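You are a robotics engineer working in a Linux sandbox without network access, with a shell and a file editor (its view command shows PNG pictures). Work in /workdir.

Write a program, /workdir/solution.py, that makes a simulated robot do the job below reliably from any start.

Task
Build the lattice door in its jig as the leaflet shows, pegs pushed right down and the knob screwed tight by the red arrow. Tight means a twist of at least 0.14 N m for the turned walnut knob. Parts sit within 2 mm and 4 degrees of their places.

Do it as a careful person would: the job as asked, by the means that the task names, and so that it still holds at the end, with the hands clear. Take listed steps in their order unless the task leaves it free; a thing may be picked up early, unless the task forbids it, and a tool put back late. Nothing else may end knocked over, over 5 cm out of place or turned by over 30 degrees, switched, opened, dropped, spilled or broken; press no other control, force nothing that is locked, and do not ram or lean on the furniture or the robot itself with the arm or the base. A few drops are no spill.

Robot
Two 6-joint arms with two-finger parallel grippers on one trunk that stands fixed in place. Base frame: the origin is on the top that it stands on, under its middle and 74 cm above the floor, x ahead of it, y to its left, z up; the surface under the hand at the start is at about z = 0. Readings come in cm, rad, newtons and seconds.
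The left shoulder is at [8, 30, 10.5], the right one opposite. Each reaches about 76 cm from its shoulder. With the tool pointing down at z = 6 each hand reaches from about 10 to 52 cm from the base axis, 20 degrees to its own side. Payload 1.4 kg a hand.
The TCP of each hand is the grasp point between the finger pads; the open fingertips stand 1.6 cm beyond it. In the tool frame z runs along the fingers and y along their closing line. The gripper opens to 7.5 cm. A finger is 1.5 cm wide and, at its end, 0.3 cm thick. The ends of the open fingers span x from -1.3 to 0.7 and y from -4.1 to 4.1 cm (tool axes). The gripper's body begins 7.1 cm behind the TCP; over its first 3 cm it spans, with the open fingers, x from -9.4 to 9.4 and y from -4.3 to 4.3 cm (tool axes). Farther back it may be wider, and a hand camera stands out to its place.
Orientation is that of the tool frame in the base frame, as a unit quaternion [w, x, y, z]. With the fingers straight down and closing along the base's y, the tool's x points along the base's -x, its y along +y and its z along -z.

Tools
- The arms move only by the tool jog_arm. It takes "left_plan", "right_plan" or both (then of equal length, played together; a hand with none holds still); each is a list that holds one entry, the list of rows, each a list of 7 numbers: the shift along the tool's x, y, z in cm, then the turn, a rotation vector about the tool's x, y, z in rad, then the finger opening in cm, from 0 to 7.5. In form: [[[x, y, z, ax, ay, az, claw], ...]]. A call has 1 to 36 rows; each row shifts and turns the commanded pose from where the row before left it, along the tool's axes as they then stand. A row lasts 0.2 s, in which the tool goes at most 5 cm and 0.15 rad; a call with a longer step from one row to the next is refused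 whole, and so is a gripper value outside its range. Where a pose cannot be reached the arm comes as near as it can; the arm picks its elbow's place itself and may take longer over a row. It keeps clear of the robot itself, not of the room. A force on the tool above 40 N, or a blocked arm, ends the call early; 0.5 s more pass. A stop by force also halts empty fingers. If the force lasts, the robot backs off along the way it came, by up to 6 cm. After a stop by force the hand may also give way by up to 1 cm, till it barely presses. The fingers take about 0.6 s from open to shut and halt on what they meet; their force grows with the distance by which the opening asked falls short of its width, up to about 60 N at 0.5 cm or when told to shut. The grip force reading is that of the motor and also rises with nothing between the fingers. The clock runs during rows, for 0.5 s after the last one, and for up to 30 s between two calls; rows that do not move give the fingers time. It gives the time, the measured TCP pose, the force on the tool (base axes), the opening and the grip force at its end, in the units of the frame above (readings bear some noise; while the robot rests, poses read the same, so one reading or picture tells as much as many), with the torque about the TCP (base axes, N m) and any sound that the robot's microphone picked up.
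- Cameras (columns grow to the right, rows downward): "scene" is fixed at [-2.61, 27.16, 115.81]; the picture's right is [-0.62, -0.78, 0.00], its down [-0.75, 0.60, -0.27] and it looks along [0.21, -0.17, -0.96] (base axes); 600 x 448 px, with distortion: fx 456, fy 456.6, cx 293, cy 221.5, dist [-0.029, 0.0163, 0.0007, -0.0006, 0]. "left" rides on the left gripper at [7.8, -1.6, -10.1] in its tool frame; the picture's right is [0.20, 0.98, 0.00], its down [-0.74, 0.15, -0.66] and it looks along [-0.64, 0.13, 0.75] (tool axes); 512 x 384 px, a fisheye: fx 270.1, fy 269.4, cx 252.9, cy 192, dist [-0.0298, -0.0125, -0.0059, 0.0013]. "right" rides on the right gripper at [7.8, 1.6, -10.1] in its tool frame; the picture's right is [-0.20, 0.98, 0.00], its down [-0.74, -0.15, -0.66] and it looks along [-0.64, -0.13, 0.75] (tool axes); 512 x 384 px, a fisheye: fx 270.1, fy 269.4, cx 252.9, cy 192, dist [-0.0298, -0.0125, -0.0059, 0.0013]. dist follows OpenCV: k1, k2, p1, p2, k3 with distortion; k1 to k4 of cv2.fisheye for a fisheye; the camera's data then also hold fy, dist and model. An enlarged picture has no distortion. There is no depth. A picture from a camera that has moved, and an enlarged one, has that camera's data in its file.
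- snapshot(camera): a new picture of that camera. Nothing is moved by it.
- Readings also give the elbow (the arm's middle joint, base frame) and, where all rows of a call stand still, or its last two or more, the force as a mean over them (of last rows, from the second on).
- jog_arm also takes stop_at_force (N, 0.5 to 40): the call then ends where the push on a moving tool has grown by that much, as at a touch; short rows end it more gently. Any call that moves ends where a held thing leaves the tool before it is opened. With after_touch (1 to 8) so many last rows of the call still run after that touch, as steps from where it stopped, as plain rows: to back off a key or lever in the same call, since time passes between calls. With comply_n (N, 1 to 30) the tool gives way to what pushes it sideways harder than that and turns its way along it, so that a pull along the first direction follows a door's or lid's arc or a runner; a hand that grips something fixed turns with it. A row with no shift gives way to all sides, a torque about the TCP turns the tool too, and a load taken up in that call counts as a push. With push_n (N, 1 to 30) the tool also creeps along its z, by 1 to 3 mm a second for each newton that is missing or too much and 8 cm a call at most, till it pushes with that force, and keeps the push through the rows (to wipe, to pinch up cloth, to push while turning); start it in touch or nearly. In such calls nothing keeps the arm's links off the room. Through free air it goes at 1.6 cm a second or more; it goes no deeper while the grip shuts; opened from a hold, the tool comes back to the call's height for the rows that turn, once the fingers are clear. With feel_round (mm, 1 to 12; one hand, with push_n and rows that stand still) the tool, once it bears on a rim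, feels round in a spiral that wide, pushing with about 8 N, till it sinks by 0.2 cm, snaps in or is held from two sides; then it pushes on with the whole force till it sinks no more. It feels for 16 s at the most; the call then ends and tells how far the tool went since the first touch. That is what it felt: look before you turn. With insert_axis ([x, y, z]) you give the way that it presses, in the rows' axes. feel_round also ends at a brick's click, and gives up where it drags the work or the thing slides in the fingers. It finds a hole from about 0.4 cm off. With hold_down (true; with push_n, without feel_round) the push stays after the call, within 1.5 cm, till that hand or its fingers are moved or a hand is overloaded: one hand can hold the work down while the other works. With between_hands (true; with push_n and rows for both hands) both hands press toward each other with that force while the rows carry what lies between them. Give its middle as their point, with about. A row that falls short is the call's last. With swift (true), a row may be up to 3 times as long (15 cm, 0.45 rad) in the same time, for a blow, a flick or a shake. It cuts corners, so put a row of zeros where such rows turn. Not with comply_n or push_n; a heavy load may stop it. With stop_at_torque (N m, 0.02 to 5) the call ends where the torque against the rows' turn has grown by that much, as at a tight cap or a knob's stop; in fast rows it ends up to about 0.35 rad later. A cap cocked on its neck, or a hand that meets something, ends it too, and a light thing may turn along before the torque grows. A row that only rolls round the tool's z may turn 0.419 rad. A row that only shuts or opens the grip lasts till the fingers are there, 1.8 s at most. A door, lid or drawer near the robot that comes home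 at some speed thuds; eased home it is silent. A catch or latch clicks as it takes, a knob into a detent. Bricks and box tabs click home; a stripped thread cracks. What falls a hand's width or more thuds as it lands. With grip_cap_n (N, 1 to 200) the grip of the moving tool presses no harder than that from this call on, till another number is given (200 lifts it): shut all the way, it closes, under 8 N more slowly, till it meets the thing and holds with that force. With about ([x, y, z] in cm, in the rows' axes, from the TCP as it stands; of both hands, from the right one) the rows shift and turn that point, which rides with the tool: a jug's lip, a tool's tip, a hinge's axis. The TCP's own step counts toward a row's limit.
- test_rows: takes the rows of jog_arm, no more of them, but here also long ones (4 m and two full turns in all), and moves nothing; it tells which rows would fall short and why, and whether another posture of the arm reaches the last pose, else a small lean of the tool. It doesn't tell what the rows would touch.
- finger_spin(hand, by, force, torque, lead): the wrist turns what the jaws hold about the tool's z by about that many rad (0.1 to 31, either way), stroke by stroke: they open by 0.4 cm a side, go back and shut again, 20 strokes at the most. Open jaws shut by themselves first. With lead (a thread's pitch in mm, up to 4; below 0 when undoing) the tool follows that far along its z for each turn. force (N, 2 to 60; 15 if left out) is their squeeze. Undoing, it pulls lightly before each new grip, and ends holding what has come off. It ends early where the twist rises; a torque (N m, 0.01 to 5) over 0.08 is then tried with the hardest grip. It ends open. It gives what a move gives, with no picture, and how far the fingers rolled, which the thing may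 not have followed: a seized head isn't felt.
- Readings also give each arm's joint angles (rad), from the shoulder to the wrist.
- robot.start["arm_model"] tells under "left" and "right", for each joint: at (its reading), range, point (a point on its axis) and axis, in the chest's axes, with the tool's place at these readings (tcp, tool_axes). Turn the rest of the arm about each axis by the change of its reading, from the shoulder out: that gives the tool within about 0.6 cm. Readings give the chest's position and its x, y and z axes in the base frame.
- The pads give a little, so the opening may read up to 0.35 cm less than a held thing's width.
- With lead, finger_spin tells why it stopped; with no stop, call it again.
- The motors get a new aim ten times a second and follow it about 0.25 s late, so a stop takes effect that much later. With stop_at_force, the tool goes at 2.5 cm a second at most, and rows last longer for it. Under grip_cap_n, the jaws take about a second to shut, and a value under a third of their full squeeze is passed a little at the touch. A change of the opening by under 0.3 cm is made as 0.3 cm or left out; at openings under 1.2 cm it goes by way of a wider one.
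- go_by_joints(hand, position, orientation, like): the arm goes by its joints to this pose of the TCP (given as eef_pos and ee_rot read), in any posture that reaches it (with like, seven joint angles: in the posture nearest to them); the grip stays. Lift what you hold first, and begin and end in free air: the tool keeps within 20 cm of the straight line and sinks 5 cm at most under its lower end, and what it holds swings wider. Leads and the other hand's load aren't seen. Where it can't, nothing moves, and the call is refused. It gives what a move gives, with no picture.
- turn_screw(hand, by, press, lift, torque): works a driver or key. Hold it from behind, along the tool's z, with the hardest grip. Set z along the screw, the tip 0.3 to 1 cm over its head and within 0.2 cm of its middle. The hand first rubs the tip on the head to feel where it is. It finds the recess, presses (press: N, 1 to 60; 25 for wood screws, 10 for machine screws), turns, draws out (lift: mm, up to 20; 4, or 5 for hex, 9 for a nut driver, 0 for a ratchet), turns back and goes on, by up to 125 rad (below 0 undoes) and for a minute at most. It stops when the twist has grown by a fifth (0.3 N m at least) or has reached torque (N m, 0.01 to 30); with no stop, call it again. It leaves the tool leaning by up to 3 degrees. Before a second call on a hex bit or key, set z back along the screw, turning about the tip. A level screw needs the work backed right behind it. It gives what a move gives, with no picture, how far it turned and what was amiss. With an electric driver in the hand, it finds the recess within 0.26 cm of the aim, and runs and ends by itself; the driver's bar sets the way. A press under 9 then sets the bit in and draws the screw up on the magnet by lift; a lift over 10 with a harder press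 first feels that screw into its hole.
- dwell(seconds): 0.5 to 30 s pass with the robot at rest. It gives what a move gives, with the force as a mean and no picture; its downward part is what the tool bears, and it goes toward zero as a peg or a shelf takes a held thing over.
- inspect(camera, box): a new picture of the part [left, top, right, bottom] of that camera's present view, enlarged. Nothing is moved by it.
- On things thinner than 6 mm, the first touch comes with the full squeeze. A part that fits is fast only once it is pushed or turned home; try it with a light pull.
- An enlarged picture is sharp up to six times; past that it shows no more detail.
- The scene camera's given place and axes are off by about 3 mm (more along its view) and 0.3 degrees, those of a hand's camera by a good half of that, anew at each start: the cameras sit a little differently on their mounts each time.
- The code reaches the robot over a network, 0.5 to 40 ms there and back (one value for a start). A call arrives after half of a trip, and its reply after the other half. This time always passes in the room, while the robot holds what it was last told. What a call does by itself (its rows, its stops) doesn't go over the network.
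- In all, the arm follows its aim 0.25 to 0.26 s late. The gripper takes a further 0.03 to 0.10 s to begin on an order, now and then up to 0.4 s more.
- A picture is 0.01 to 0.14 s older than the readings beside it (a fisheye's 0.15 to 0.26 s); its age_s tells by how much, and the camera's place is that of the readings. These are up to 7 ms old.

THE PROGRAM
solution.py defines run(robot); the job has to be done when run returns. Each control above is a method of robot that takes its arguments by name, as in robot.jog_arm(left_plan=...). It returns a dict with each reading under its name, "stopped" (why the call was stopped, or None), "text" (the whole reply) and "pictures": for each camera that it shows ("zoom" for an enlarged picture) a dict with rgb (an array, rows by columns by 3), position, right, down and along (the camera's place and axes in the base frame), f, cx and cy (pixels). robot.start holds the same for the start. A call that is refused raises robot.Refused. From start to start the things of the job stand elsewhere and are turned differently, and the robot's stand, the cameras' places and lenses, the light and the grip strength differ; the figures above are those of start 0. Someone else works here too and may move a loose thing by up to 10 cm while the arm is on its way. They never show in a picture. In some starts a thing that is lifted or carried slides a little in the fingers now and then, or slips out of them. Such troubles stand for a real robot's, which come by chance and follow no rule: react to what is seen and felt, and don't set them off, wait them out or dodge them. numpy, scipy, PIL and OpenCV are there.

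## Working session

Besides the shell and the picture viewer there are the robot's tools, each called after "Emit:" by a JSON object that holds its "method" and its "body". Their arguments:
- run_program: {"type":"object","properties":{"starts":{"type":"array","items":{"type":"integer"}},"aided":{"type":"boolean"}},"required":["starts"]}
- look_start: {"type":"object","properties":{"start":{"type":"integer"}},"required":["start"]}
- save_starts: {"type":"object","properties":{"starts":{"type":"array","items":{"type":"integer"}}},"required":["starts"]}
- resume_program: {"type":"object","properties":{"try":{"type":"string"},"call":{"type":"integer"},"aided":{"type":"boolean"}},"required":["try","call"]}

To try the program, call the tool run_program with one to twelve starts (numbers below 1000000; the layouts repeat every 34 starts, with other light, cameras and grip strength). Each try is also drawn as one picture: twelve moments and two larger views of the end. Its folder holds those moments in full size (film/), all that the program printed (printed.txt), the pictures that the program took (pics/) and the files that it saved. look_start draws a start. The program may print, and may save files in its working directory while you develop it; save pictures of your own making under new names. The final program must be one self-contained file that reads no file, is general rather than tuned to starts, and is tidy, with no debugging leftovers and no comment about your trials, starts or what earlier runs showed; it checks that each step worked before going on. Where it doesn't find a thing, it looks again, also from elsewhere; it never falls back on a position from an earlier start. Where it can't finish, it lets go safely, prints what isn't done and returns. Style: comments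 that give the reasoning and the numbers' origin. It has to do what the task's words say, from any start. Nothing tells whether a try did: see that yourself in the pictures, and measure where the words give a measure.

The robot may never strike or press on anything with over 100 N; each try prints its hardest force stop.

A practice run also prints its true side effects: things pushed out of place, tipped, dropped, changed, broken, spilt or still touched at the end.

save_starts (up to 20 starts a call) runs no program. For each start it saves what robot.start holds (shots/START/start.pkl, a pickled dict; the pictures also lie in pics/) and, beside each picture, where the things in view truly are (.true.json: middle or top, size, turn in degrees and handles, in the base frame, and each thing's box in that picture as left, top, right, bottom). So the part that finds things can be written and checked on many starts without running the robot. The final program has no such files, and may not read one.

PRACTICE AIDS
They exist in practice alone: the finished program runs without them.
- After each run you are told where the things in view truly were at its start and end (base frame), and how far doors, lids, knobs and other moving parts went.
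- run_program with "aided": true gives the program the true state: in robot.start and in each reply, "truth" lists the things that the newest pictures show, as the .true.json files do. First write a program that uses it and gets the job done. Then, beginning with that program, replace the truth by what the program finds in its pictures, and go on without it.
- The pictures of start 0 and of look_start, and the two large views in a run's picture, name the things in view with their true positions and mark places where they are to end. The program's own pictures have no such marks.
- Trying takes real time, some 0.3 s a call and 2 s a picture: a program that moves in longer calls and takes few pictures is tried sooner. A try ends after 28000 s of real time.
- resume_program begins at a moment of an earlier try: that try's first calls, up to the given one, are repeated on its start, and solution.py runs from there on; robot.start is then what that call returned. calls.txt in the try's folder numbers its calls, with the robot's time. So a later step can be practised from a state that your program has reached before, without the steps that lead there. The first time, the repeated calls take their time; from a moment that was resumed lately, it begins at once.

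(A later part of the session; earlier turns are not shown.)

```bash
cd /workdir; cat parts/30_arm*
```

```text
# ---------------------------------------------------------------------------------------------- the arms

# Joint ranges and link lengths are those of robot.start["arm_model"], for an arm that stands straight up.
LOW = np.array([-2.58, -1.536, 0.035, -1.536, -1.536, -2.059])
HIGH = np.array([2.58, 2.059, 3.054, 1.536, 1.536, 2.059])
UPPER_ARM, FOREARM, FOREARM_BEND, WRIST = 26.4, math.hypot(6, 24.5), math.atan2(6, 24.5), 7.4
HAND = np.array([4.4, 0, 16.63])
STIFFNESS = np.array([80, 80, 80, 10, 10, 10])  # N m for each rad that a joint is kept from its aim, as the readings show
FOLDED = np.array([0, -0.5, 2.05, 1.4, 0, 0])  # the hand drawn in, 16 cm above the bench


def forward(base, q):
    """The tool's pose at these joint angles, and the place and the axis of each joint."""
    out, side = np.array([math.cos(q[0]), math.sin(q[0]), 0]), np.array([-math.sin(q[0]), math.cos(q[0]), 0])
    pitches = np.array([q[1], q[1] + q[2] - FOREARM_BEND, q[1] + q[2] + q[3]])
    links = np.outer(np.sin(pitches), out) + np.outer(np.cos(pitches), Z)
    places = np.cumsum([base, 2 * out, UPPER_ARM * links[0], FOREARM * links[1], WRIST * links[2], 0 * Z], axis=0)
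    front = math.cos(pitches[2]) * out - math.sin(pitches[2]) * Z
    axes = np.column_stack([front, side, links[2]]) @ rot(q[4] * X) @ rot(q[5] * Z)
    return pose(places[5] + axes @ HAND, axes), places, np.array([Z, side, side, side, front, axes[:, 2]])


def inverse(base, tool):
    """The joint angles for a pose of the tool, whatever their ranges; None beyond the links' reach."""
    x, y, z = (tool[:3, 3] - tool[:3, :3] @ HAND - base).tolist()
    (ax, bx, cx), (ay, by, cy), (_, _, cz) = tool[:3, :3].tolist()
    turn = math.atan2(y, x)
    c, s = math.cos(turn), math.sin(turn)
    pitch = math.atan2(c * cx + s * cy, cz) % (2 * math.pi)
    r, z = math.hypot(x, y) - 2 - WRIST * math.sin(pitch), z - WRIST * math.cos(pitch)
    cosine = (r * r + z * z - UPPER_ARM ** 2 - FOREARM ** 2) / (2 * UPPER_ARM * FOREARM)
    if abs(cosine) > 1:
        return None
    bend = math.acos(cosine)
    shoulder = math.atan2(r, z) - math.atan2(FOREARM * math.sin(bend), UPPER_ARM + FOREARM * cosine)
    elbow = bend + FOREARM_BEND
    return np.array([turn, shoulder, elbow, pitch - shoulder - elbow, math.asin(min(1, max(-1, s * cx - c * cy))),
                     math.atan2(c * ay - s * ax, c * by - s * bx)])


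def folded(q):
    return np.array([q[0], *FOLDED[1:5], q[5]])


def lifted(q, by):
    return q - by * np.eye(6)[1]


def slack(q):
    """How far joint angles are from the ends of their ranges, or the elbow from stretched (0.1 for each cm)."""
    if q is None:
        return -1.0
    return min((q - LOW).min(), (HIGH - q).min(), 5.16 * (math.cos(0.08) - math.cos((q[2] - FOREARM_BEND) / 2)))


# Sections of a finger from its tip up: z, back x, front x, and its inner and outer y from the pad's plane.
FINGER = np.array([(1.6, -0.39, 0.7, 0, 0.29), (-1.0, -3.16, 0.66, 0.064, 0.77),
                   (-3.5, -5.8, 0.75, 0.15, 1.8), (-5.3, -9.6, 0.8, 0.3, 2.7), (-7.0, -9.6, 0.8, 0.3, 2.7)])


def finger_shape(side, pieces, spacing):
    return Shape([Block([(x, side * y, z) for z, *xs, inner, outer in FINGER[k:k + 2] for x in xs
                         for y in (inner, outer)], BLACK) for k in range(pieces)], spacing=spacing)


def finger_spheres():
    spheres = []
    for z in (1.45, 1.05, 0.55, -0.05, -0.8, -1.7, -2.8, -4.2, -6.0):
        back, front, inner, outer = (np.interp(-z, -FINGER[:, 0], FINGER[:, k]) for k in range(1, 5))
        r = (outer - inner) / 2
        count = math.ceil((front - back) / max(0.45, 1.8 * r))
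        spheres += [(x, inner + r, z, r) for x in np.linspace(back + r, front - r, count)]
    return np.array(spheres)


FINGER_SPHERES = finger_spheres()
FINGER_TIPS = {side: finger_shape(side, 1, 0.2) for side in (1, -1)}
FINGERS = {side: finger_shape(side, 4, 50) for side in (1, -1)}
# The plate that carries the fingers, the motor behind it, and the camera on its stick, all with some room.
PALM_SPHERES = np.array([(x, y, -7.5, 1.7) for x in np.linspace(-8.5, -0.4, 5) for y in np.linspace(-3.2, 3.2, 4)]
                        + [(-4.4, 0, z, 3.7) for z in (-10.5, -13.5, -16.5)] + [(-8.5, 0, -9.8, 2)]
                        + [(x, 0, -11.5, 1.7) for x in (0, 2, 4, 6)] + [(8.5, y, -10.8, 2.1) for y in (-1.7, 1.7)])
PALM = Shape([box((-9.8, 0.9), (-4.5, 4.5), (-8.7, -6.2), BLACK), box((-7.6, -1.2), (-3.2, 3.2), (-22, -8.7), BLACK)],
             spacing=50)


def link_spheres(places, axes):
    """Spheres along the upper arm, the forearm, which starts 6 cm above the elbow, and the wrist with its motor."""
    _, shoulder, elbow, wrist, hand, _ = places
    knee = elbow + 6 * unit(rot((FOREARM_BEND - math.pi / 2) * axes[1]) @ (wrist - elbow))
    centres = [np.linspace(shoulder, elbow, 6)[3:], np.linspace(knee, wrist, 7), hand, hand - 5.5 * axes[4]]
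    return np.column_stack([np.vstack(centres), [5.5, 5.5, 6] + [5] * 7 + [4.5, 4.2]])


# What makes the true pose differ from the readings, with standard deviations: offsets of the six joints,
# their sag under the hand's weight, their backlash, a shift of the base, a twist of the tool on its wrist,
# and a last twist for what all these miss, which holds only nearby. The sag is always downward.
ERRORS = np.array([0.04, 0.012, 0.015, 0.035, 0.03, 0.04] + [0.005] * 6 + [0.0008] * 6 + [2, 2, 0.7]
                  + [0.1] * 3 + [0.003] * 3 + [0.09] * 3 + [0.004] * 3)
LAG = np.array([0.5, 0.5, 0.8, 0.02, 0.02, 0.02])  # the most by which friction keeps the tool from its aim
SAG = np.array([0] * 7 + [-0.004, -0.004, -0.005, -0.003] + [0] * 22)


class Trouble(Exception):
    """A step did not work out; the job looks again and tries anew."""


def reading_pose(reply, name):
    return pose(reply[name + "_eef_pos"], Rotation.from_quat(np.roll(reply[name + "_ee_rot"], -1)).as_matrix())


def camera_pose(picture):
    axes = np.column_stack([picture["right"], picture["down"], picture["along"]])
    return pose(picture["position"], Rotation.from_matrix(axes).as_matrix())


def carried(where, spheres):
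    return np.column_stack([apply(where, spheres[:, :3]), spheres[:, 3]])


def raised(tool, by):
    """The tool drawn back along its pads, as steeply as can be."""
    return shifted(tool, by * unit(Z - tool[2, 1] * tool[:3, 1]))


def hand_spheres(opening):
    finger = FINGER_SPHERES + [0, opening / 2, 0, 0]
    return np.vstack([finger, finger * [1, -1, 1, 1], PALM_SPHERES])


class Arm:
    """One arm: what it was told, what it reads, and a Kalman filter's belief of where it truly is.
    While it holds a part, load is the part's kind and hold its pose in the tool's frame."""

    def __init__(self, robot, name):
        self.robot, self.name, self.side = robot, name, 1 if name == "left" else -1
        self.base = np.array([6, 30 * self.side, 10.5])
        self.errors, self.covariance = SAG.copy(), np.diag(ERRORS ** 2)
        self.read = self.aim = reading_pose(robot.start, name)
        self.q, self.flank, self.lag = inverse(self.base, self.read), np.zeros(6), np.zeros(6)
        self.opening = self.width = min(robot.start[name + "_width"], 7.5)
        self.lens = robot.start["pictures"][name]
        self.mount = self.given_mount = inv(self.read) @ camera_pose(self.lens)
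        self.palette, self.reply = Palette(), robot.start
        self.load = self.hold = None
        self.astray = False  # whether its aim may differ from the robot's
        self.verdicts, self.refusals = {}, []  # what test_rows said of postures near the robot's body

    # ---- where the arm truly is

    def model(self, q):
        """The tool's true pose at these readings, and how its twist depends on the errors."""
        tool, places, axes = forward(self.base, q)
        levers = np.cross(axes, apply(tool, (-4, 0, -9)) - places)[:, 2] / [30, 30, 30, 10, 10, 10]
        bends = np.hstack([np.eye(6), np.diag(levers), np.diag(self.flank)])
        joints, base, fixed, local = np.split(self.errors, [18, 21, 27])
        tool, places, axes = forward(self.base + base, q + bends @ joints)
        tool = tool @ twist(fixed + local)
        back = np.kron(np.eye(2), tool[:3, :3].T)
        moves = back @ np.hstack([np.cross(axes, tool[:3, 3] - places), axes]).T
        return tool, np.hstack([moves @ bends, back[:, :3], np.eye(6), np.eye(6)])

    @property
    def tool(self):
        return self.model(self.q)[0]

    @property
    def foot(self):
        return self.base + self.errors[18:21]

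    def reach(self, goal, spare=0.06):
        """Roughly the readings for a true pose, if the joints have that much to spare there; else None."""
        q = inverse(self.foot, goal)
        return None if q is None or slack(q - self.errors[:6]) < spare else q - self.errors[:6]

    def aim_for(self, goal):
        """The reading at which the tool is truly at the goal, or as near as a joint at its limit allows."""
        q = self.reach(goal, -0.05)
        for _ in range(2):
            if slack(q) > -0.05:
                q = inverse(self.base, forward(self.base, q)[0] @ inv(self.model(q)[0]) @ goal)
        if slack(q) <= -0.05:
            raise Trouble(f"the {self.name} hand cannot reach its goal")
        return forward(self.base, np.clip(q, LOW + 0.005, HIGH - 0.005))[0]

    def note(self, read):
        """Take in a new reading; the local error fades with the way that the tool has gone."""
        distance, angle = gap(read, self.read)
        keep = np.ones(len(ERRORS))
        keep[-6:] = math.exp(-(distance + 20 * angle) / 12)
        self.errors = self.errors * keep
        self.covariance = self.covariance * np.outer(keep, keep) + np.diag(ERRORS ** 2 * (1 - keep ** 2))
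        q = inverse(self.base, read)
        if q is not None:
            self.flank = np.clip(self.flank + (q - self.q) / 0.003, -1, 1)
            self.q = q
        self.read = read

    def correct(self, motion, noise):
        """Correct the belief by the motion that takes known things to where they seem to be. noise is the
        covariance of that motion in the tool's frame. Returns what is left of the motion."""
        tool, slope = self.model(self.q)
        gain = self.covariance @ slope.T @ np.linalg.inv(slope @ self.covariance @ slope.T + noise)
        self.errors = self.errors + gain @ untwist(inv(tool) @ inv(motion) @ tool)
        self.covariance = self.covariance - gain @ slope @ self.covariance
        self.covariance = (self.covariance + self.covariance.T) / 2
        return self.tool @ inv(tool) @ motion

    def locate(self, views, bodies, others=(), unsure=0):
        """Correct the belief from views, all taken here, of bodies whose places are known, or known but for
        the covariance unsure (in the tool's frame). The fit's motion is what is left for the bodies."""
        tool, slope = self.model(self.q)
        prior = slope @ self.covariance @ slope.T + unsure
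        fit = match(views, bodies, tool, 2 * prior + np.diag([0.05] * 3 + [0.002] * 3) ** 2, others)
        if not fit.sound:
            return None
        fit.motion = self.correct(fit.motion, unsure + fit.covariance + np.diag([0.003] * 3 + [0.0002] * 3) ** 2)
        for view in views:
            view.camera, view.blockers[:3] = self.tool @ self.mount, self.bodies()
        return fit

    def spheres(self, q, opening=None, loaded=True):
        """Spheres that fill the arm and its load at these readings."""
        tool, places, axes = forward(self.foot, q + self.errors[:6])
        spheres = [carried(tool, hand_spheres(self.width if opening is None else opening)), link_spheres(places, axes)]
        if loaded and self.load:
            spheres.append(carried(tool @ self.hold, self.load.spheres))
        return np.vstack(spheres)

    def trunk(self, q):
        """Spheres along the base and the upper arm, as they block the arm's own view."""
        places = forward(self.foot, q + self.errors[:6])[1]
        centres = np.vstack([self.foot - np.outer((8.5, 5.5, 2.5), Z), np.linspace(places[1], places[2], 8)])
        return np.column_stack([centres, [4.2] * 3 + [5, 5] + [4.4] * 5 + [6]])

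    def bodies(self):
        """The hand as it blocks a view."""
        tool = self.tool
        return [(FINGERS[side], tool @ pose(side * self.width / 2 * Y), 0.12) for side in (1, -1)] + [(PALM, tool, 0.5)]

    # ---- moving

    def took(self, reply):
        """Take in a call's reply. Where the call ended early or fell short, the aim is about where the tool is."""
        self.reply, self.width = reply, reply[self.name + "_width"]
        self.note(reading_pose(reply, self.name))
        if reply["stopped"]: log("  STOP", self.name, reply["stopped"][:200])  #DBG
        if "out of reach" in reply["text"]: log("  SHORT", self.name, self.q, reply["text"].split("out of reach")[1].splitlines()[0][34:160])  #DBG
        if reply["stopped"] or "out of reach" in reply["text"]:
            self.aim, self.astray = self.read, True
        return reply

    def check(self, reply):
        if self.took(reply)["stopped"]:
            raise Trouble(f"the {self.name} arm was stopped: {reply['stopped']}")
        if self.load and self.width < 0.15:
            raise Trouble(f"the {self.load.name} has slipped out")

    def play(self, aims=(), opening=None, rest=1, **options):
        """Send one row for each aim, and then rows that stand still."""
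        self.opening = float(np.clip(self.opening if opening is None else opening, 0, 7.5))
        aims = list(aims)
        aims += [aims[-1] if aims else self.aim] * rest
        for first in range(0, len(aims), 36):
            some = aims[first:first + 36]
            rows = [untwist(inv(a) @ b).tolist() + [self.opening] for a, b in zip([self.aim] + some, some)]
            reply = self.robot.jog_arm(**{self.name + "_plan": [rows]}, **options)
            self.aim = some[-1]
            self.check(reply)

    def move(self, goal, step=1.0):
        """Take the tool to a true pose along a straight line, a step (cm) in each row."""
        self.play(line(self.aim, self.aim_for(goal), step))

    def rise(self, by):
        """Draw the tool out; at the end of its reach, nearer to the base as well, or else by the shoulder."""
        goal, inward = raised(self.tool, by), unit((self.foot - self.tool[:3, 3]) * [1, 1, 0])
        ways = (shifted(goal, k * inward) for k in sorted(np.arange(-6, 6.1, 0.5), key=abs))
        way = next((way for way in ways if self.reach(way, 0.02) is not None), None)
        self.move(self.model(lifted(self.q, by / 30))[0] if way is None else way)

    def glide(self, goals, pushes=None, **options):
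        """Go through true poses, a row for each, with the aim ahead of the tool by the lag of the joints. Each
        may have a push (a point of the tool, a force), for which the joints are wound up like springs."""
        aims = [pose(aim[:3, 3] + self.lag[:3], rot(self.lag[3:]) @ aim[:3, :3]) for aim in map(self.aim_for, goals)]
        for k, (point, force) in enumerate(pushes or ()):
            q = inverse(self.base, aims[k])
            if q is not None:
                _, places, axes = forward(self.base, q)
                torques = np.cross(axes, apply(aims[k], point) - places) @ force / 100
                aims[k] = forward(self.base, q + torques / STIFFNESS)[0]
        self.play(line(self.aim, aims[0], 0.6) + aims[1:], **options)

    def steer(self, goal, gain=0.6):
        """Go to a true pose nearby, and learn a share of the lag. The joints stick and slip by a millimetre, so
        to make up for all of each miss would only scatter the tool more."""
        self.glide([goal])
        lag = np.append(self.aim[:3, 3] - self.read[:3, 3], rotvec(self.aim[:3, :3] @ self.read[:3, :3].T))
        self.lag += gain * (np.clip(lag, -LAG, LAG) - self.lag)

    def settle(self, goal, within, tries):
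        for _ in range(tries):
            if np.abs(untwist(inv(self.tool) @ goal) * [1, 1, 1, 8, 8, 8]).max() > within:
                self.steer(goal)

    def objection(self, postures):
        """What the robot, which keeps its own distance from itself, has against going through these postures."""
        ways = [np.linspace(a, b, 1 + 36 // (len(postures) - 1))[1:] for a, b in zip(postures, postures[1:])]
        aims = [forward(self.base, q)[0] for q in np.vstack(ways)]
        rows = [untwist(inv(a) @ b).tolist() + [self.opening] for a, b in zip([self.aim] + aims, aims)]
        try:
            text = self.robot.test_rows(**{self.name + "_plan": [rows]})["text"]
        except self.robot.Refused as refusal:
            return str(refusal)
        return text if "short" in text else ""

    def allowed(self, q):
        """Whether the robot lets the hand come so near to its body, and 1 cm nearer. It never minds beyond 22 cm
        from the axis of the arm's base or of the pole between the arms."""
        tool, key = forward(self.base, q)[0], tuple(np.round(q / 0.02))
        ways = np.vstack([(axis - apply(tool, [(0, 0, 0), (-4.4, 0, -10)])) * [1, 1, 0] for axis in (self.base, -2 * X)])
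        way = min(ways, key=np.linalg.norm)
        if any(np.abs(q - refused).max() < 0.1 for refused in self.refusals):
            return False
        if key not in self.verdicts and np.linalg.norm(way) < 22:
            nearer = inverse(self.base, shifted(tool, unit(way)))
            postures = [self.q, folded(q), lifted(q, 0.15), q] + [nearer] * bool(slack(nearer) > 0)
            self.verdicts[key] = "body" not in self.objection(postures)
        return self.verdicts.get(key, True)

    def swing(self, postures, opening=None):
        """Go through these joint angles at up to 4 cm or 0.135 rad in a row, easing in and out."""
        fine = np.vstack([np.linspace(a, b, 12)[:-1] for a, b in zip(postures, postures[1:])] + [postures[-1]])
        tools = [forward(self.base, q)[0] for q in fine]
        steps = [np.max(np.divide(gap(a, b), (4, 0.135))) for a, b in zip(tools, tools[1:])]
        way = np.cumsum([0] + steps) + 1e-9 * np.arange(len(fine))
        speeds = np.minimum(1, 0.35 * np.arange(1, math.ceil(way[-1]) + 3))
        marks = np.cumsum(speeds * speeds[::-1])
        marks *= way[-1] / marks[-1]
        self.lag = np.zeros(6)
        self.play((forward(self.base, [np.interp(mark, way, q) for q in fine.T])[0] for mark in marks), opening)
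        # Rows are relative, so each one that ends early shifts the robot's aim from ours for good. A move by
        # joints to the same pose, being absolute, puts that right. Friction alone leaves up to 0.6 cm and 0.015 rad.
        if self.astray or max(np.divide(gap(tools[-1], self.read), (0.7, 0.018))) > 1:
            log("  SYNC", self.name, self.astray, deg(untwist(inv(tools[-1]) @ self.read)))  #DBG
            reply = self.robot.go_by_joints(
                hand=self.name, position=tools[-1][:3, 3].tolist(), like=np.insert(postures[-1], 2, 0).tolist(),
                orientation=np.roll(Rotation.from_matrix(tools[-1][:3, :3]).as_quat(), 1).tolist())
            self.aim, self.astray = tools[-1], False
            self.check(reply)

    # ---- seeing

    def look(self, points=None):
        """An enlarged picture that takes in these points, as far as the lens allows, or else a wide one."""
        flat = np.array([[-0.95, -1.55], [0.95, 0.35]])
        if points is not None:
            local = apply(inv(self.tool @ self.mount), points)
            flat = np.clip(local[:, :2] / np.maximum(local[:, 2:], 1), [-1.1, -1.7], [1.1, 0.6])
        middle = np.maximum((flat.min(axis=0) + flat.max(axis=0)) / 2, -0.82)
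        half = max(np.abs(flat - middle).max(), 0.14)
        # The enlargement is a square about the box, so a flat box gives its middle and its width.
        ends = middle + [[-half, 0], [half, 0]]
        radius = np.linalg.norm(ends, axis=1, keepdims=True)
        bent = np.polyval([*self.lens["dist"][::-1], 1], np.arctan(radius) ** 2) * np.arctan(radius)
        pixels = ends / (radius + 1e-9) * bent * self.lens["f"] + [self.lens["cx"], self.lens["cy"]]
        height, width = self.lens["rgb"].shape[:2]
        (left, right), row = np.clip(pixels[:, 0], 0, width), float(np.clip(pixels[:, 1].mean(), 0, height - 2))
        picture = self.robot.inspect(camera=self.name, box=[float(left), row, float(right), row + 2])["pictures"]["zoom"]
        self.note(camera_pose(picture) @ inv(self.given_mount))
        return View(picture, self.tool @ self.mount, self.palette, self.bodies())

    def find_mount(self):
        """Learn how the camera sits on the hand from the outlines of the open fingertips."""
        view = self.look(apply(self.tool, [(0, side * 5.2, z) for side in (1, -1) for z in (-1, 2)]))
        tool, view.blockers = self.tool, []
        tips = [(FINGER_TIPS[side], tool @ pose(side * self.width / 2 * Y)) for side in (1, -1)]
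        fit = match([view], tips, tool, [0.2] * 3 + [0.003] * 3)
        dump("mount", view, fit)  #DBG
        if fit.score > 0.12:
            self.mount = inv(tool) @ inv(fit.motion) @ tool @ self.mount
        log(self.name, "mount %.2f" % fit.score, deg(untwist(self.mount @ inv(self.given_mount))))  #DBG
        return fit.score > 0.12
```

```bash
cd /workdir; cat parts/40_bench*
```

```text
# --------------------------------------------------------------------------------------------- the bench

# The bench's top about the jig, which is screwed to its middle. Walls stand behind its far and left edges.
BENCH_X, BENCH_Y = (-37, 39), (-59, 59)


class Thing:
    """A part that has been seen, and the evidence with which it was made out."""

    def __init__(self, kind, where, evidence=0.0):
        self.kind, self.pose, self.evidence = kind, where, evidence

    @property
    def place(self):
        return self.pose[:3, 3]

    def boxes(self):
        stud = [(self.pose @ pose(STUD), (0.3, 0.3, 0.4))] if self.kind is STUDDED else []
        return [(self.pose, self.kind.half)] + stud


def block_boxes(shape, where):
    return [(where @ pose((b.corners.max(axis=0) + b.corners.min(axis=0)) / 2), np.ptp(b.corners, axis=0) / 2)
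            for b in shape.blocks]


def distance_between(spheres, others):
    return (cdist(spheres[:, :3], others[:, :3]) - spheres[:, 3:] - others[:, 3]).min()


class Room:
    """Boxes, each a (pose, half sizes), and spheres that an arm has to keep off."""

    def __init__(self, boxes, spheres=np.zeros((0, 4))):
        self.back = np.array([inv(where)[:3] for where, _ in boxes], np.float32)
        self.halves, self.spheres = np.array([half for _, half in boxes], np.float32)[..., None], spheres

    def clearance(self, spheres):
        local = np.abs(self.back[..., :3] @ spheres[:, :3].T.astype(np.float32) + self.back[..., 3:]) - self.halves
        distance = np.sqrt(np.sum(np.maximum(local, 0) ** 2, axis=1)) + np.minimum(local.max(axis=1), 0)
        least = (distance - spheres[:, 3]).min()
        if len(self.spheres):
            least = min(least, distance_between(self.spheres, spheres))
        return float(least)

    def heights(self, points):
        """The height of the boxes' tops over these points, each box taken as if it were level."""
        heights = np.zeros(len(points))
        for back, half in zip(self.back, self.halves[..., 0]):
            middle, up = -back[:, :3].T @ back[:, 3], np.abs(back[:, 2])
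            near = np.flatnonzero(np.abs(points[:, :2] - middle[:2]).max(axis=1) < np.linalg.norm(half))
            local = (points[near, :2] - middle[:2]) @ back[:, :2].T
            near = near[np.all((np.abs(local) <= half) | (up > 0.7), axis=1)]
            heights[near] = np.maximum(heights[near], middle[2] + up @ half)
        return heights


def framing(arm, tool, points):
    """What it costs to have these points low in the picture, where the fingers are, or beyond its rim."""
    local = apply(inv(tool @ arm.mount), points)
    flat = local[:, :2] / local[:, 2:]
    return 0.6 * flat[:, 1].mean() + 3 * np.maximum(np.abs(flat - (0, -0.8)) - (0.85, 0.6), 0).max()


class Bench:
    """What is known to stand where, and the ways of the arms among it."""

    def __init__(self, robot):
        self.robot, self.arms = robot, [Arm(robot, "right"), Arm(robot, "left")]
        self.jig = self.tray = self.leaflet = None
        self.loose, self.placed = [], {}
        self.hints, self.surveys = [], 0  # places that need another look, and how often all was looked over
        self.misses, self.setbacks = [], 0  # places where taking failed, and troubles since the last part went in
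        self.rng = np.random.default_rng(0)

    def other(self, arm):
        return self.arms[arm is self.arms[0]]

    def fixtures(self, combs=True):
        """The boxes of all that a loose part may rest on."""
        boxes = [(pose(-5 * Z), (300, 300, 5))]
        if self.jig is not None:
            boxes += block_boxes(JIG, self.jig)
        if self.tray is not None:
            boxes += block_boxes(TRAY, self.tray)[:None if combs else 2]
        return boxes + [b for thing in self.placed.values() for b in thing.boxes()]

    def bodies(self, margin):
        """What is fixed or built in, as it blocks a view."""
        shapes = [(JIG, self.jig)] + [(thing.kind.shape, thing.pose) for thing in self.placed.values()]
        return [(shape, where, margin) for shape, where in shapes + [(TRAY, self.tray)] if where is not None]

    def room(self, arm, without=None, parked=False):
        """All that this arm has to keep off, but for one thing; the other arm as it stands, or once parked."""
        boxes = self.fixtures() + [b for thing in self.loose if thing is not without for b in thing.boxes()]
        feet = [a.foot * [1, 1, 0] for a in self.arms]
        for foot in feet:
            boxes += [(pose(foot), (4.4, 4.4, 16)), (pose(foot), (4, 10.5, 0.7))]
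        pole = pose(np.mean(feet, axis=0) - [8, 1, 0])  # it stands between the arms on a round foot and slants back
        boxes += [(pole, (5.3, 5.3, 5)), (shifted(pole, -1.5 * X), (5, 4.5, 60))]
        if self.jig is None:
            boxes += [(pose(100 * X), (50, 300, 35)), (pose(89 * Y), (300, 50, 300))]  # keep near the middle
        else:
            boxes += [(self.jig @ pose((BENCH_X[1] + 52) * X), (50, 300, 300)),
                      (self.jig @ pose((BENCH_Y[1] + 51.5) * Y), (300, 50, 300))]
            # Till the leaflet is found, it may be anywhere behind the jig.
            boxes.append(self.leaflet or (self.jig @ pose((37, 5, 0)), (20, 40, 35)))
        other = self.other(arm)
        return Room(boxes, other.spheres(self.home(other) if parked else other.q) + [0, 0, 0, 0.5])

    def route(self, arm, end, room):
        """Postures from here to the end between which the way is free: straight, lifted or drawn in, or else
        along two trees of random postures that are grown from both ends till they meet."""
        start = inverse(arm.base, arm.aim)
        needed = min(1.2, *(room.clearance(arm.spheres(q)) - 0.3 for q in (start, end)))

        def free(a, b):
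            count = math.ceil(np.abs(b - a) @ [45, 45, 35, 20, 20, 12] / 2.5) + 1
            return all(room.clearance(arm.spheres(q)) > needed for q in np.linspace(a, b, count))

        def candidates():
            yield from [[]] + [[lifted((start + end) / 2, by)] for by in (0.1, 0.25)]
            yield from ([lifted(start, by), lifted(end, by)] for by in (0.12, 0.3))
            yield from ([folded(start)], [folded(end)], [folded(start), folded(end)])
            yield [lifted(start, 0.2), folded(start), folded(end), lifted(end, 0.2)]
            trees = [[start]], [[end]]
            for _ in range(250):
                via = self.rng.dirichlet((1, 1, 1)) @ [start, end, folded(start)]
                via += self.rng.normal(0, [0.4, 0.25, 0.25, 0.2, 0.2, 0.5])
                ways = [min(tree, key=lambda way: np.abs(way[-1] - via).sum()) for tree in trees]
                joined = [slack(via) > 0.1 and free(via, way[-1]) for way in ways]
                if all(joined):
                    log("  RRT", arm.name, _, len(ways[0]), len(ways[1]))  #DBG
                    yield ways[0][1:] + [via] + ways[1][:0:-1]
                else:
                    for tree, way in itertools.compress(zip(trees, ways), joined):
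                        tree.append(way + [via])

        ways = ([start, *way, end] for way in candidates())
        for postures in itertools.islice((way for way in ways if all(map(free, way, way[1:]))), 16):
            objection = arm.objection(postures)
            if not objection:
                return postures
            log("  OBJECTION", len(postures), objection[:150])  #DBG
            if "no clear posture" in objection:
                arm.refusals += [end] * ("body" in objection)
                break
        raise Trouble(f"there is no free way for the {arm.name} arm")

    def travel(self, arm, goal, opening=None):
        """Take the tool through free air to a true pose, with the other arm out of the way."""
        self.park(self.other(arm))
        arm.swing(self.route(arm, inverse(arm.base, arm.aim_for(goal)), self.room(arm)), opening)

    def home(self, arm):
        """Folded, and turned outward if the jig lies on this arm's side, where there is room for that."""
        outward = self.jig is not None and arm.side * self.jig[1, 3] > 0
        return FOLDED + outward * arm.side * 0.8 * np.eye(6)[0]

    def park(self, arm):
        if np.abs(arm.q - self.home(arm)).max() > 0.1:
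            arm.swing(self.route(arm, self.home(arm), self.room(arm)))

    def vantages(self, arm, points, distance, side=Z):
        """Poses of the tool, with their postures, in which the camera has some points about that far off.
        Views from near the given side that have all points clear of the hand and the arm come first."""
        found, points = [], np.reshape(points, (-1, 3))
        for yaw, lean, cant, row in itertools.product(np.arange(12) * math.pi / 6, np.arange(-0.4, 0.81, 0.2),
                                                      (-0.5, -0.25, 0, 0.25, 0.5), (-0.65, -0.35)):
            sight = arm.mount[:3, :3] @ unit(np.array([0, row, 1]))
            axes = rot(yaw * Z) @ DOWN @ rot(-lean * Y) @ rot(cant * X)
            tool = pose(points.mean(axis=0) - axes @ (arm.mount[:3, 3] + distance * sight), axes)
            q = arm.reach(tool, 0.1) if tool[2, 3] > 7 else None
            if q is not None:
                cost = 2 * math.acos(min(1.0, -side @ axes @ sight)) + 0.12 * np.abs(q - arm.q).sum() + framing(arm, tool, points)
                if np.linalg.norm(points - arm.foot, axis=1).min() < 25:
                    cost += 4 * shaded(apply(tool, arm.mount[:3, 3]), points, arm.trunk(q)).mean()
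                found.append((cost, tool, q))
        return [entry[1:] for entry in sorted(found, key=lambda entry: entry[0])]

    def go_to_one(self, arm, choices, shun=None):
        """Go to the first of these vantages that is free: with the other arm parked, or else clear of the spheres
        through which it is going to move."""
        if shun is None:
            self.park(self.other(arm))
        room = self.room(arm)
        for tool, q in choices:
            spheres = arm.spheres(q)
            if room.clearance(spheres) > 2 and (shun is None or distance_between(spheres, shun) > 3.5):
                try:
                    postures = self.route(arm, inverse(arm.base, arm.aim_for(tool)), room)
                except Trouble:
                    continue
                arm.swing(postures)
                return True
        return False

    def view(self, arm, points=None):
        """A picture in which the arms count as blocking."""
        view, other = arm.look(points), self.other(arm)
        balls = other.spheres(other.q, loaded=False)
        view.balls = np.vstack([balls[balls[:, 3] > 1.5] + [0, 0, 0, 0.5], other.trunk(other.q), arm.trunk(arm.q)])
        view.blockers += other.bodies()
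        keep_view(arm, view)  #DBG
        return view
```

```bash
cd /workdir; sed -n 1,260p parts/50_survey*
```

```text
# ------------------------------------------------------------------------------------------ finding things

class Map:
    """A grid of points over a part of the bench, on which views are laid together."""

    def __init__(self, frame, low, high, cell, height):
        xs, ys = np.arange(low[0], high[0], cell), np.arange(low[1], high[1], cell)
        self.cell, self.shape = cell, (len(xs), len(ys))
        grid = np.stack([*np.meshgrid(xs, ys, indexing="ij"), np.full(self.shape, height)], axis=-1)
        self.points = apply(frame, grid.reshape(-1, 3))

    def blend(self, views, features, bodies=()):
        """features(view, colours, pixels) at each point, from the steepest view that sees it, and where any does."""
        total, best = None, np.full(len(self.points), 0.35)
        for view in views:
            pixels = view.project(self.points)
            steep = unit(view.camera[:3, 3] - self.points)[:, 2]
            seen = np.flatnonzero(view.inside(pixels) & (steep > best))
            seen = seen[~view.hidden(self.points[seen], bodies)]
            values = features(view, view.colours(pixels.reshape(*self.shape, 2)).reshape(-1, 3)[seen], pixels[seen])
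            total = np.zeros((len(best), values.shape[1]), np.float32) if total is None else total
            total[seen], best[seen] = values, steep[seen]
        return total.reshape(*self.shape, -1), best.reshape(self.shape) > 0.35

    def find_plate(self, views, half, sign):
        """The likeliest pose, up to a half turn, of a rectangle that is warmer (sign 1) or colder (-1) in
        colour than each of its four borders, and by how much."""
        span = COLOURS[PLY, :2] - COLOURS[BLUE, :2]
        warmth, seen = self.blend(views, lambda view, rgb, _: chroma(rgb)[:, :2] @ span[:, None] / (span @ span))
        warmth, seen = sign * warmth[..., 0] * seen, seen.astype(np.float32)
        size = math.ceil((math.hypot(*half) + 3) / self.cell)
        u, v = np.mgrid[-size:size + 1, -size:size + 1] * self.cell
        best = (-1.0, None)
        for yaw in np.arange(-math.pi / 2, math.pi / 2 - 0.01, math.pi / 16):
            x, y = u * math.cos(yaw) + v * math.sin(yaw), v * math.cos(yaw) - u * math.sin(yaw)
            along, across = np.abs(x) < half[0], np.abs(y) < half[1]
            masks = [along & across] + [across & (np.abs(x - s * (half[0] + 1.2)) < 1.2) for s in (-1, 1)]
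            masks += [along & (np.abs(y - s * (half[1] + 1.2)) < 1.2) for s in (-1, 1)]
            kernels = [(mask / mask.sum()).astype(np.float32) for mask in masks]
            shares = np.array([cv2.filter2D(seen, -1, k, borderType=cv2.BORDER_CONSTANT) for k in kernels])
            means = np.array([cv2.filter2D(warmth, -1, k, borderType=cv2.BORDER_CONSTANT) for k in kernels])
            means /= np.maximum(shares, 0.01)
            merit = np.where(shares.min(axis=0) > 0.35, means[0] - (means[1:].max(axis=0) + means[1:].mean(axis=0)) / 2, -1)
            if merit.max() > best[0]:
                best = (float(merit.max()), pose(self.points[merit.argmax()] * [1, 1, 0], rot(yaw * Z)))
        return best


def sample(view, points):
    """The median colour of those points that show."""
    points = points[view.inside(view.project(points)) & ~view.hidden(points)]
    return np.median(view.colours(view.project(points)[None])[0], axis=0) if len(points) > 2 else None


def learn_colours(view, jig):
    grid = np.array([(x, y, BOARD) for x in np.arange(-11, 11.1, 0.5) for y in np.arange(-13, 13.1, 0.5)])
    x, y = np.abs(grid[:, :2]).T
    colours = [sample(view, apply(jig, grid[mask])) for mask in ((x > 7.8) & (y < 7.5) | (y > 10.2) & (x < 5),
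                                                                 (x < 6) & (y < 8.5))]
    if all(colour is not None for colour in colours):
        view.palette.learn(*colours)


def spot_jig(view):
    """The jig's pose as this view has it, if it shows: a cold panel on warm plywood, and the red arrow."""
    eye = view.camera[:3, 3]
    # Seen aslant from an arm whose errors are not known yet, the jig may seem centimetres too high or too low.
    found = [(*Map(np.eye(4), eye - 55, eye + 55, 0.6, 1.4 + z).find_plate([view], (6.9, 9.4), -1), z) for z in (0, 2.5, 5, -2.5)]
    contrast, jig, z = max(found, key=lambda entry: entry[0])
    if contrast < 0.4:
        return None
    jig = shifted(jig, z * Z)
    learn_colours(view, jig)
    fit = match([view], [(JIG, jig)], jig, [0.8, 0.8, 1.2, 0.06, 0.06, 0.08])
    log("spot %.2f %.2f" % (contrast, fit.score), deg(untwist(fit.motion @ jig)))  #DBG
    dump("spot", view, fit)  #DBG
    if fit.score < 0.18:
        return None
    ends = [fit.motion @ jig @ turned(k * math.pi * Z) for k in (0, 1)]
    colours = [sample(view, apply(end, [(-11.5 + 0.2 * a, 0.2 * b, BOARD) for a, b in CORNERS])) for end in ends]
    red = [0.5 if colour is None else (chroma(colour) - view.palette.offset)[0] for colour in colours]
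    return ends[int(np.argmax(red))] if abs(red[0] - red[1]) > 0.2 else None


def level(where):
    return pose(where[:3, 3] * [1, 1, 0], rot(heading(where[:3, 0]) * Z))


def find_jig(bench):
    """Look down on the middle of the arms' reach, from side to side. Returns the arm that saw the jig."""
    for distance, y in itertools.product((36, 30), (12, -12, 24, -24, 2, -2)):
        arm, area = bench.arms[y > 0], [(31 + 11 * a, y + 13 * b, 1) for a, b in CORNERS]
        jig = spot_jig(bench.view(arm)) if bench.go_to_one(arm, bench.vantages(arm, area, distance)) else None
        if jig is not None:
            bench.jig = level(jig)
            return arm
    raise Trouble("the jig is not to be seen")


def calibrate(bench, arm, landmarks, count):
    """Look at the landmarks from postures that are as unlike as can be, which shows the joints' errors."""
    choices = [c for _, where in landmarks for distance in (21, 27, 35) for c in bench.vantages(arm, where[:3, 3], distance)]
    been, good = [arm.q], 0
    for _ in range(2 * count):
        choices.sort(key=lambda c: -min(np.abs(c[1] - q) @ [2, 1, 1, 1, 1, 0.7] for q in been) + 3 * c[0][2, 2])
        if good == count or not bench.go_to_one(arm, choices):
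            break
        been.append(arm.q)
        before = arm.tool  #DBG
        fit = arm.locate([bench.view(arm)], landmarks)
        log("cal", arm.name, fit and "%.2f %d" % (fit.score, fit.support), deg(untwist(inv(before) @ arm.tool)))  #DBG
        good += fit is not None
    if good < 3:
        raise Trouble(f"the {arm.name} camera does not make out the jig")


def set_up(bench, arm):
    """Teach an arm its camera's colours and mount, and its own errors."""
    for distance in (30, 36, 42, 26):
        if bench.go_to_one(arm, bench.vantages(arm, bench.jig[:3, 3], distance)):
            jig = spot_jig(bench.view(arm))
            if jig is not None:
                arm.correct(jig @ inv(bench.jig), spread(inv(arm.tool) @ jig, [0.5] * 3 + [0.02] * 3))
                break
    else:
        raise Trouble(f"the {arm.name} camera does not find the jig")
    arm.find_mount()
    view = bench.view(arm)
    if arm.locate([view], [(JIG, bench.jig)]):
        learn_colours(view, bench.jig)
    calibrate(bench, arm, [(JIG, bench.jig)], 5)


def bearings(bench, arm):
    """A wide view. Where the jig or the tray is near in it, they put the hand's place right, so that what is seen
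    from here lies truly among their walls."""
    view = bench.view(arm)
    landmarks = [(shape, where) for shape, where in ((JIG, bench.jig), (TRAY, bench.tray)) if where is not None
                 and view.inside(view.project(where[:3, 3]), 40) and gap(where, view.camera)[0] < 45]
    if landmarks:
        before = arm.tool  #DBG
        fit = arm.locate([view], landmarks, [(t.kind.shape, t.pose, 0.1) for t in (*bench.loose, *bench.placed.values())])
        log("  bearings", arm.name, len(landmarks), fit and "%.2f %d" % (fit.score, fit.support), (arm.tool - before)[:3, 3])  #DBG
    return view


def nearer_arm(bench, place):
    return min(bench.arms, key=lambda arm: np.linalg.norm(arm.foot - place))


def scan(bench, targets):
    """A wide view of each target, taken by the nearer hand."""
    views = []
    for arm, target in itertools.product(bench.arms, targets):
        if arm is nearer_arm(bench, target):
            if any(bench.go_to_one(arm, bench.vantages(arm, target, distance)) for distance in (28, 36)):
                views.append(bearings(bench, arm))
    return views


def bench_map(bench, cell, middle=(0, 0, 0), radius=200):
    """A map of the bench's top within a square about a point."""
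    middle, (low, high) = apply(inv(bench.jig), middle)[:2], np.transpose([BENCH_X, BENCH_Y])
    return Map(bench.jig, np.clip(middle - radius, low, high - 5), np.clip(middle + radius, low + 5, high), cell, 0.6)


def best_views(views, points, bodies=()):
    """The views in order of how fully, how steeply and from how near they show these points."""
    def merit(view):
        shown = view.inside(view.project(points), 4) & ~view.hidden(points, bodies)
        sight = view.camera[:3, 3] - points.mean(axis=0)
        return shown.mean() ** 3 * unit(sight)[2] / np.linalg.norm(sight)
    return sorted(views, key=merit, reverse=True)


def find_tray(bench, views):
    chart = bench_map(bench, 0.6)
    for view in views:
        view.blockers.append((JIG, bench.jig, 0.3))
    _, tray = chart.find_plate(views, TRAY.high[:2], 1)
    for view in views:
        view.blockers.pop()
    if tray is not None:
        view = best_views(views, apply(tray, [(a * 11, b * 13, 1) for a, b in CORNERS] + [Z]))[0]
        ends = [tray @ turned(k * math.pi * Z) for k in (0, 1)]
        fits = [match([view], [(TRAY, end)], end, [0.6, 0.6, 0.1, 0.005, 0.005, 0.06]) for end in ends]
        fit, end = max(zip(fits, ends), key=lambda pair: pair[0].score)
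        log("tray", [round(f.score, 2) for f in fits], deg(untwist(inv(bench.jig) @ fit.motion @ end)))  #DBG
        if fit.score > 0.15:
            bench.tray = level(fit.motion @ end)


def find_leaflet(bench, views):
    """The leaflet is the one large pale patch. Its foot is the straight stretch of the patch's near edge."""
    chart = bench_map(bench, 0.4)
    chart.points[:, 2] = 0
    pale, _ = chart.blend(views, lambda view, rgb, _: view.palette.shares(rgb)[:, [WHITE, MAPLE]].sum(axis=1, keepdims=True))
    patch = cv2.morphologyEx((cv2.blur(pale[..., 0], (3, 3)) > 0.6).astype(np.uint8), cv2.MORPH_OPEN, np.ones((5, 5)))
    patch[:int(-BENCH_X[0] / chart.cell)] = 0
    columns = np.flatnonzero(patch.any(axis=0))
    edge = chart.points.reshape(*chart.shape, 3)[patch.argmax(axis=0)[columns], columns]
    foot = edge[:0]
    for a, b in zip(edge, edge[40:]):
        on_line = edge[np.abs(np.cross(edge - a, unit(b - a))[:, 2]) < 0.5]
        foot = max(foot, on_line, key=len)
    if len(foot) * chart.cell > 25:
        # It is an A3 sheet that leans back by 30 degrees; the box also takes in the fold behind it.
        middle, axes = (foot[0] + foot[-1]) / 2, rot((heading(foot[-1] - foot[0]) - math.pi / 2) * Z)
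        half = max(21.5, np.linalg.norm(foot[-1] - foot[0]) / 2, 43 - np.linalg.norm(foot[-1] - foot[0]) / 2)
        bench.leaflet = (pose(middle, axes @ rot(0.52 * Y)) @ pose((7.7, 0, 15)), (8, half, 16))
        log("leaflet", apply(inv(bench.jig), middle), half)  #DBG


def strongest_strip(points, width):
    """Among scattered points, the straight unbroken strip of this width that holds the most. Returns its
    middle, heading and length, and which points are in it."""
    angles = np.arange(120) * math.pi / 120
    across = (points[:, :2] - points[:, :2].mean(axis=0)) @ np.array([-np.sin(angles), np.cos(angles)])
    bins = np.round((across - across.min()) / 0.1).astype(int)
    counts = np.array([np.bincount(column, minlength=bins.max() + 1) for column in bins.T], np.float32)
    counts = cv2.blur(cv2.blur(counts, (int(width / 0.1) | 1, 1), borderType=cv2.BORDER_CONSTANT), (5, 1))
    angle, offset = np.unravel_index(counts.argmax(), counts.shape)
    inside = np.abs(bins[:, angle] - offset) * 0.1 <= width / 2 + 0.1
    along = points @ [math.cos(angles[angle]), math.sin(angles[angle]), 0]
    ordered = np.sort(along[inside])
    run = max(np.split(ordered, np.flatnonzero(np.diff(ordered) > 1.5) + 1), key=len)
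    inside &= (along >= run[0]) & (along <= run[-1])
    middle = points[inside].mean(axis=0)
    middle += ((run[0] + run[-1]) / 2 - along[inside].mean()) * rot(angles[angle] * Z)[:, 0]
    return middle, angles[angle], run[-1] - run[0] + 0.2, inside


def rest_on(ground, middle, yaw, kind, rest, overhang=0.3):
    """The pose of a part that lies in one of its rests along a heading over a point. Like any straight thing,
    it bears on the highest line between two points of the ground to either side of its middle."""
    corners, axes = np.vstack([apply(rest, block.corners) for block in kind.shape.blocks]), rot(yaw * Z)
    half = max(corners[:, 0].max() - overhang, 0.1)
    spots = np.linspace(-half, half, 2 * math.ceil(half / 0.4) + 2)
    heights = ground.heights(middle + np.outer(spots, axes[:, 0]))
    near, far = np.split(np.array([spots, heights]), 2, axis=1)
    slopes = (far[1] - near[1][:, None]) / (far[0] - near[0][:, None])
    levels = near[1][:, None] - slopes * near[0][:, None] - 1e-3 * np.abs(slopes)
    slope = slopes.flat[levels.argmax()] * (not kind.round)
    return pose((*middle[:2], levels.max() - corners[:, 2].min()), axes @ rot(-math.atan(slope) * Y)) @ rest


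def resting(ground, middle, yaw, kind, rest):
    """The poses that such a part may have: its ends may or may not reach a step, and a peg may be in a hole."""
    where, other = (rest_on(ground, middle, yaw, kind, rest, overhang) for overhang in (0.2, 1.3))
    if kind is PEG and abs(rest[2, 2]) > 0.9 and where[2, 3] > 3:
        return [where, shifted(where, -1.0 * Z)]
    return [where, other] if gap(where, other)[0] > 0.1 else [where]


def guesses(kinds, ground, material, middle, yaw, length):
    """Those of these kinds of part, with poses, that might show as this strip."""
    for kind in kinds:
        for rest in kind.rests if kind.material == material else ():
            half = np.abs(rest[:3, :3]) @ kind.half
            # A part may show shorter where it is hidden, and longer by its height in a slanting view.
```

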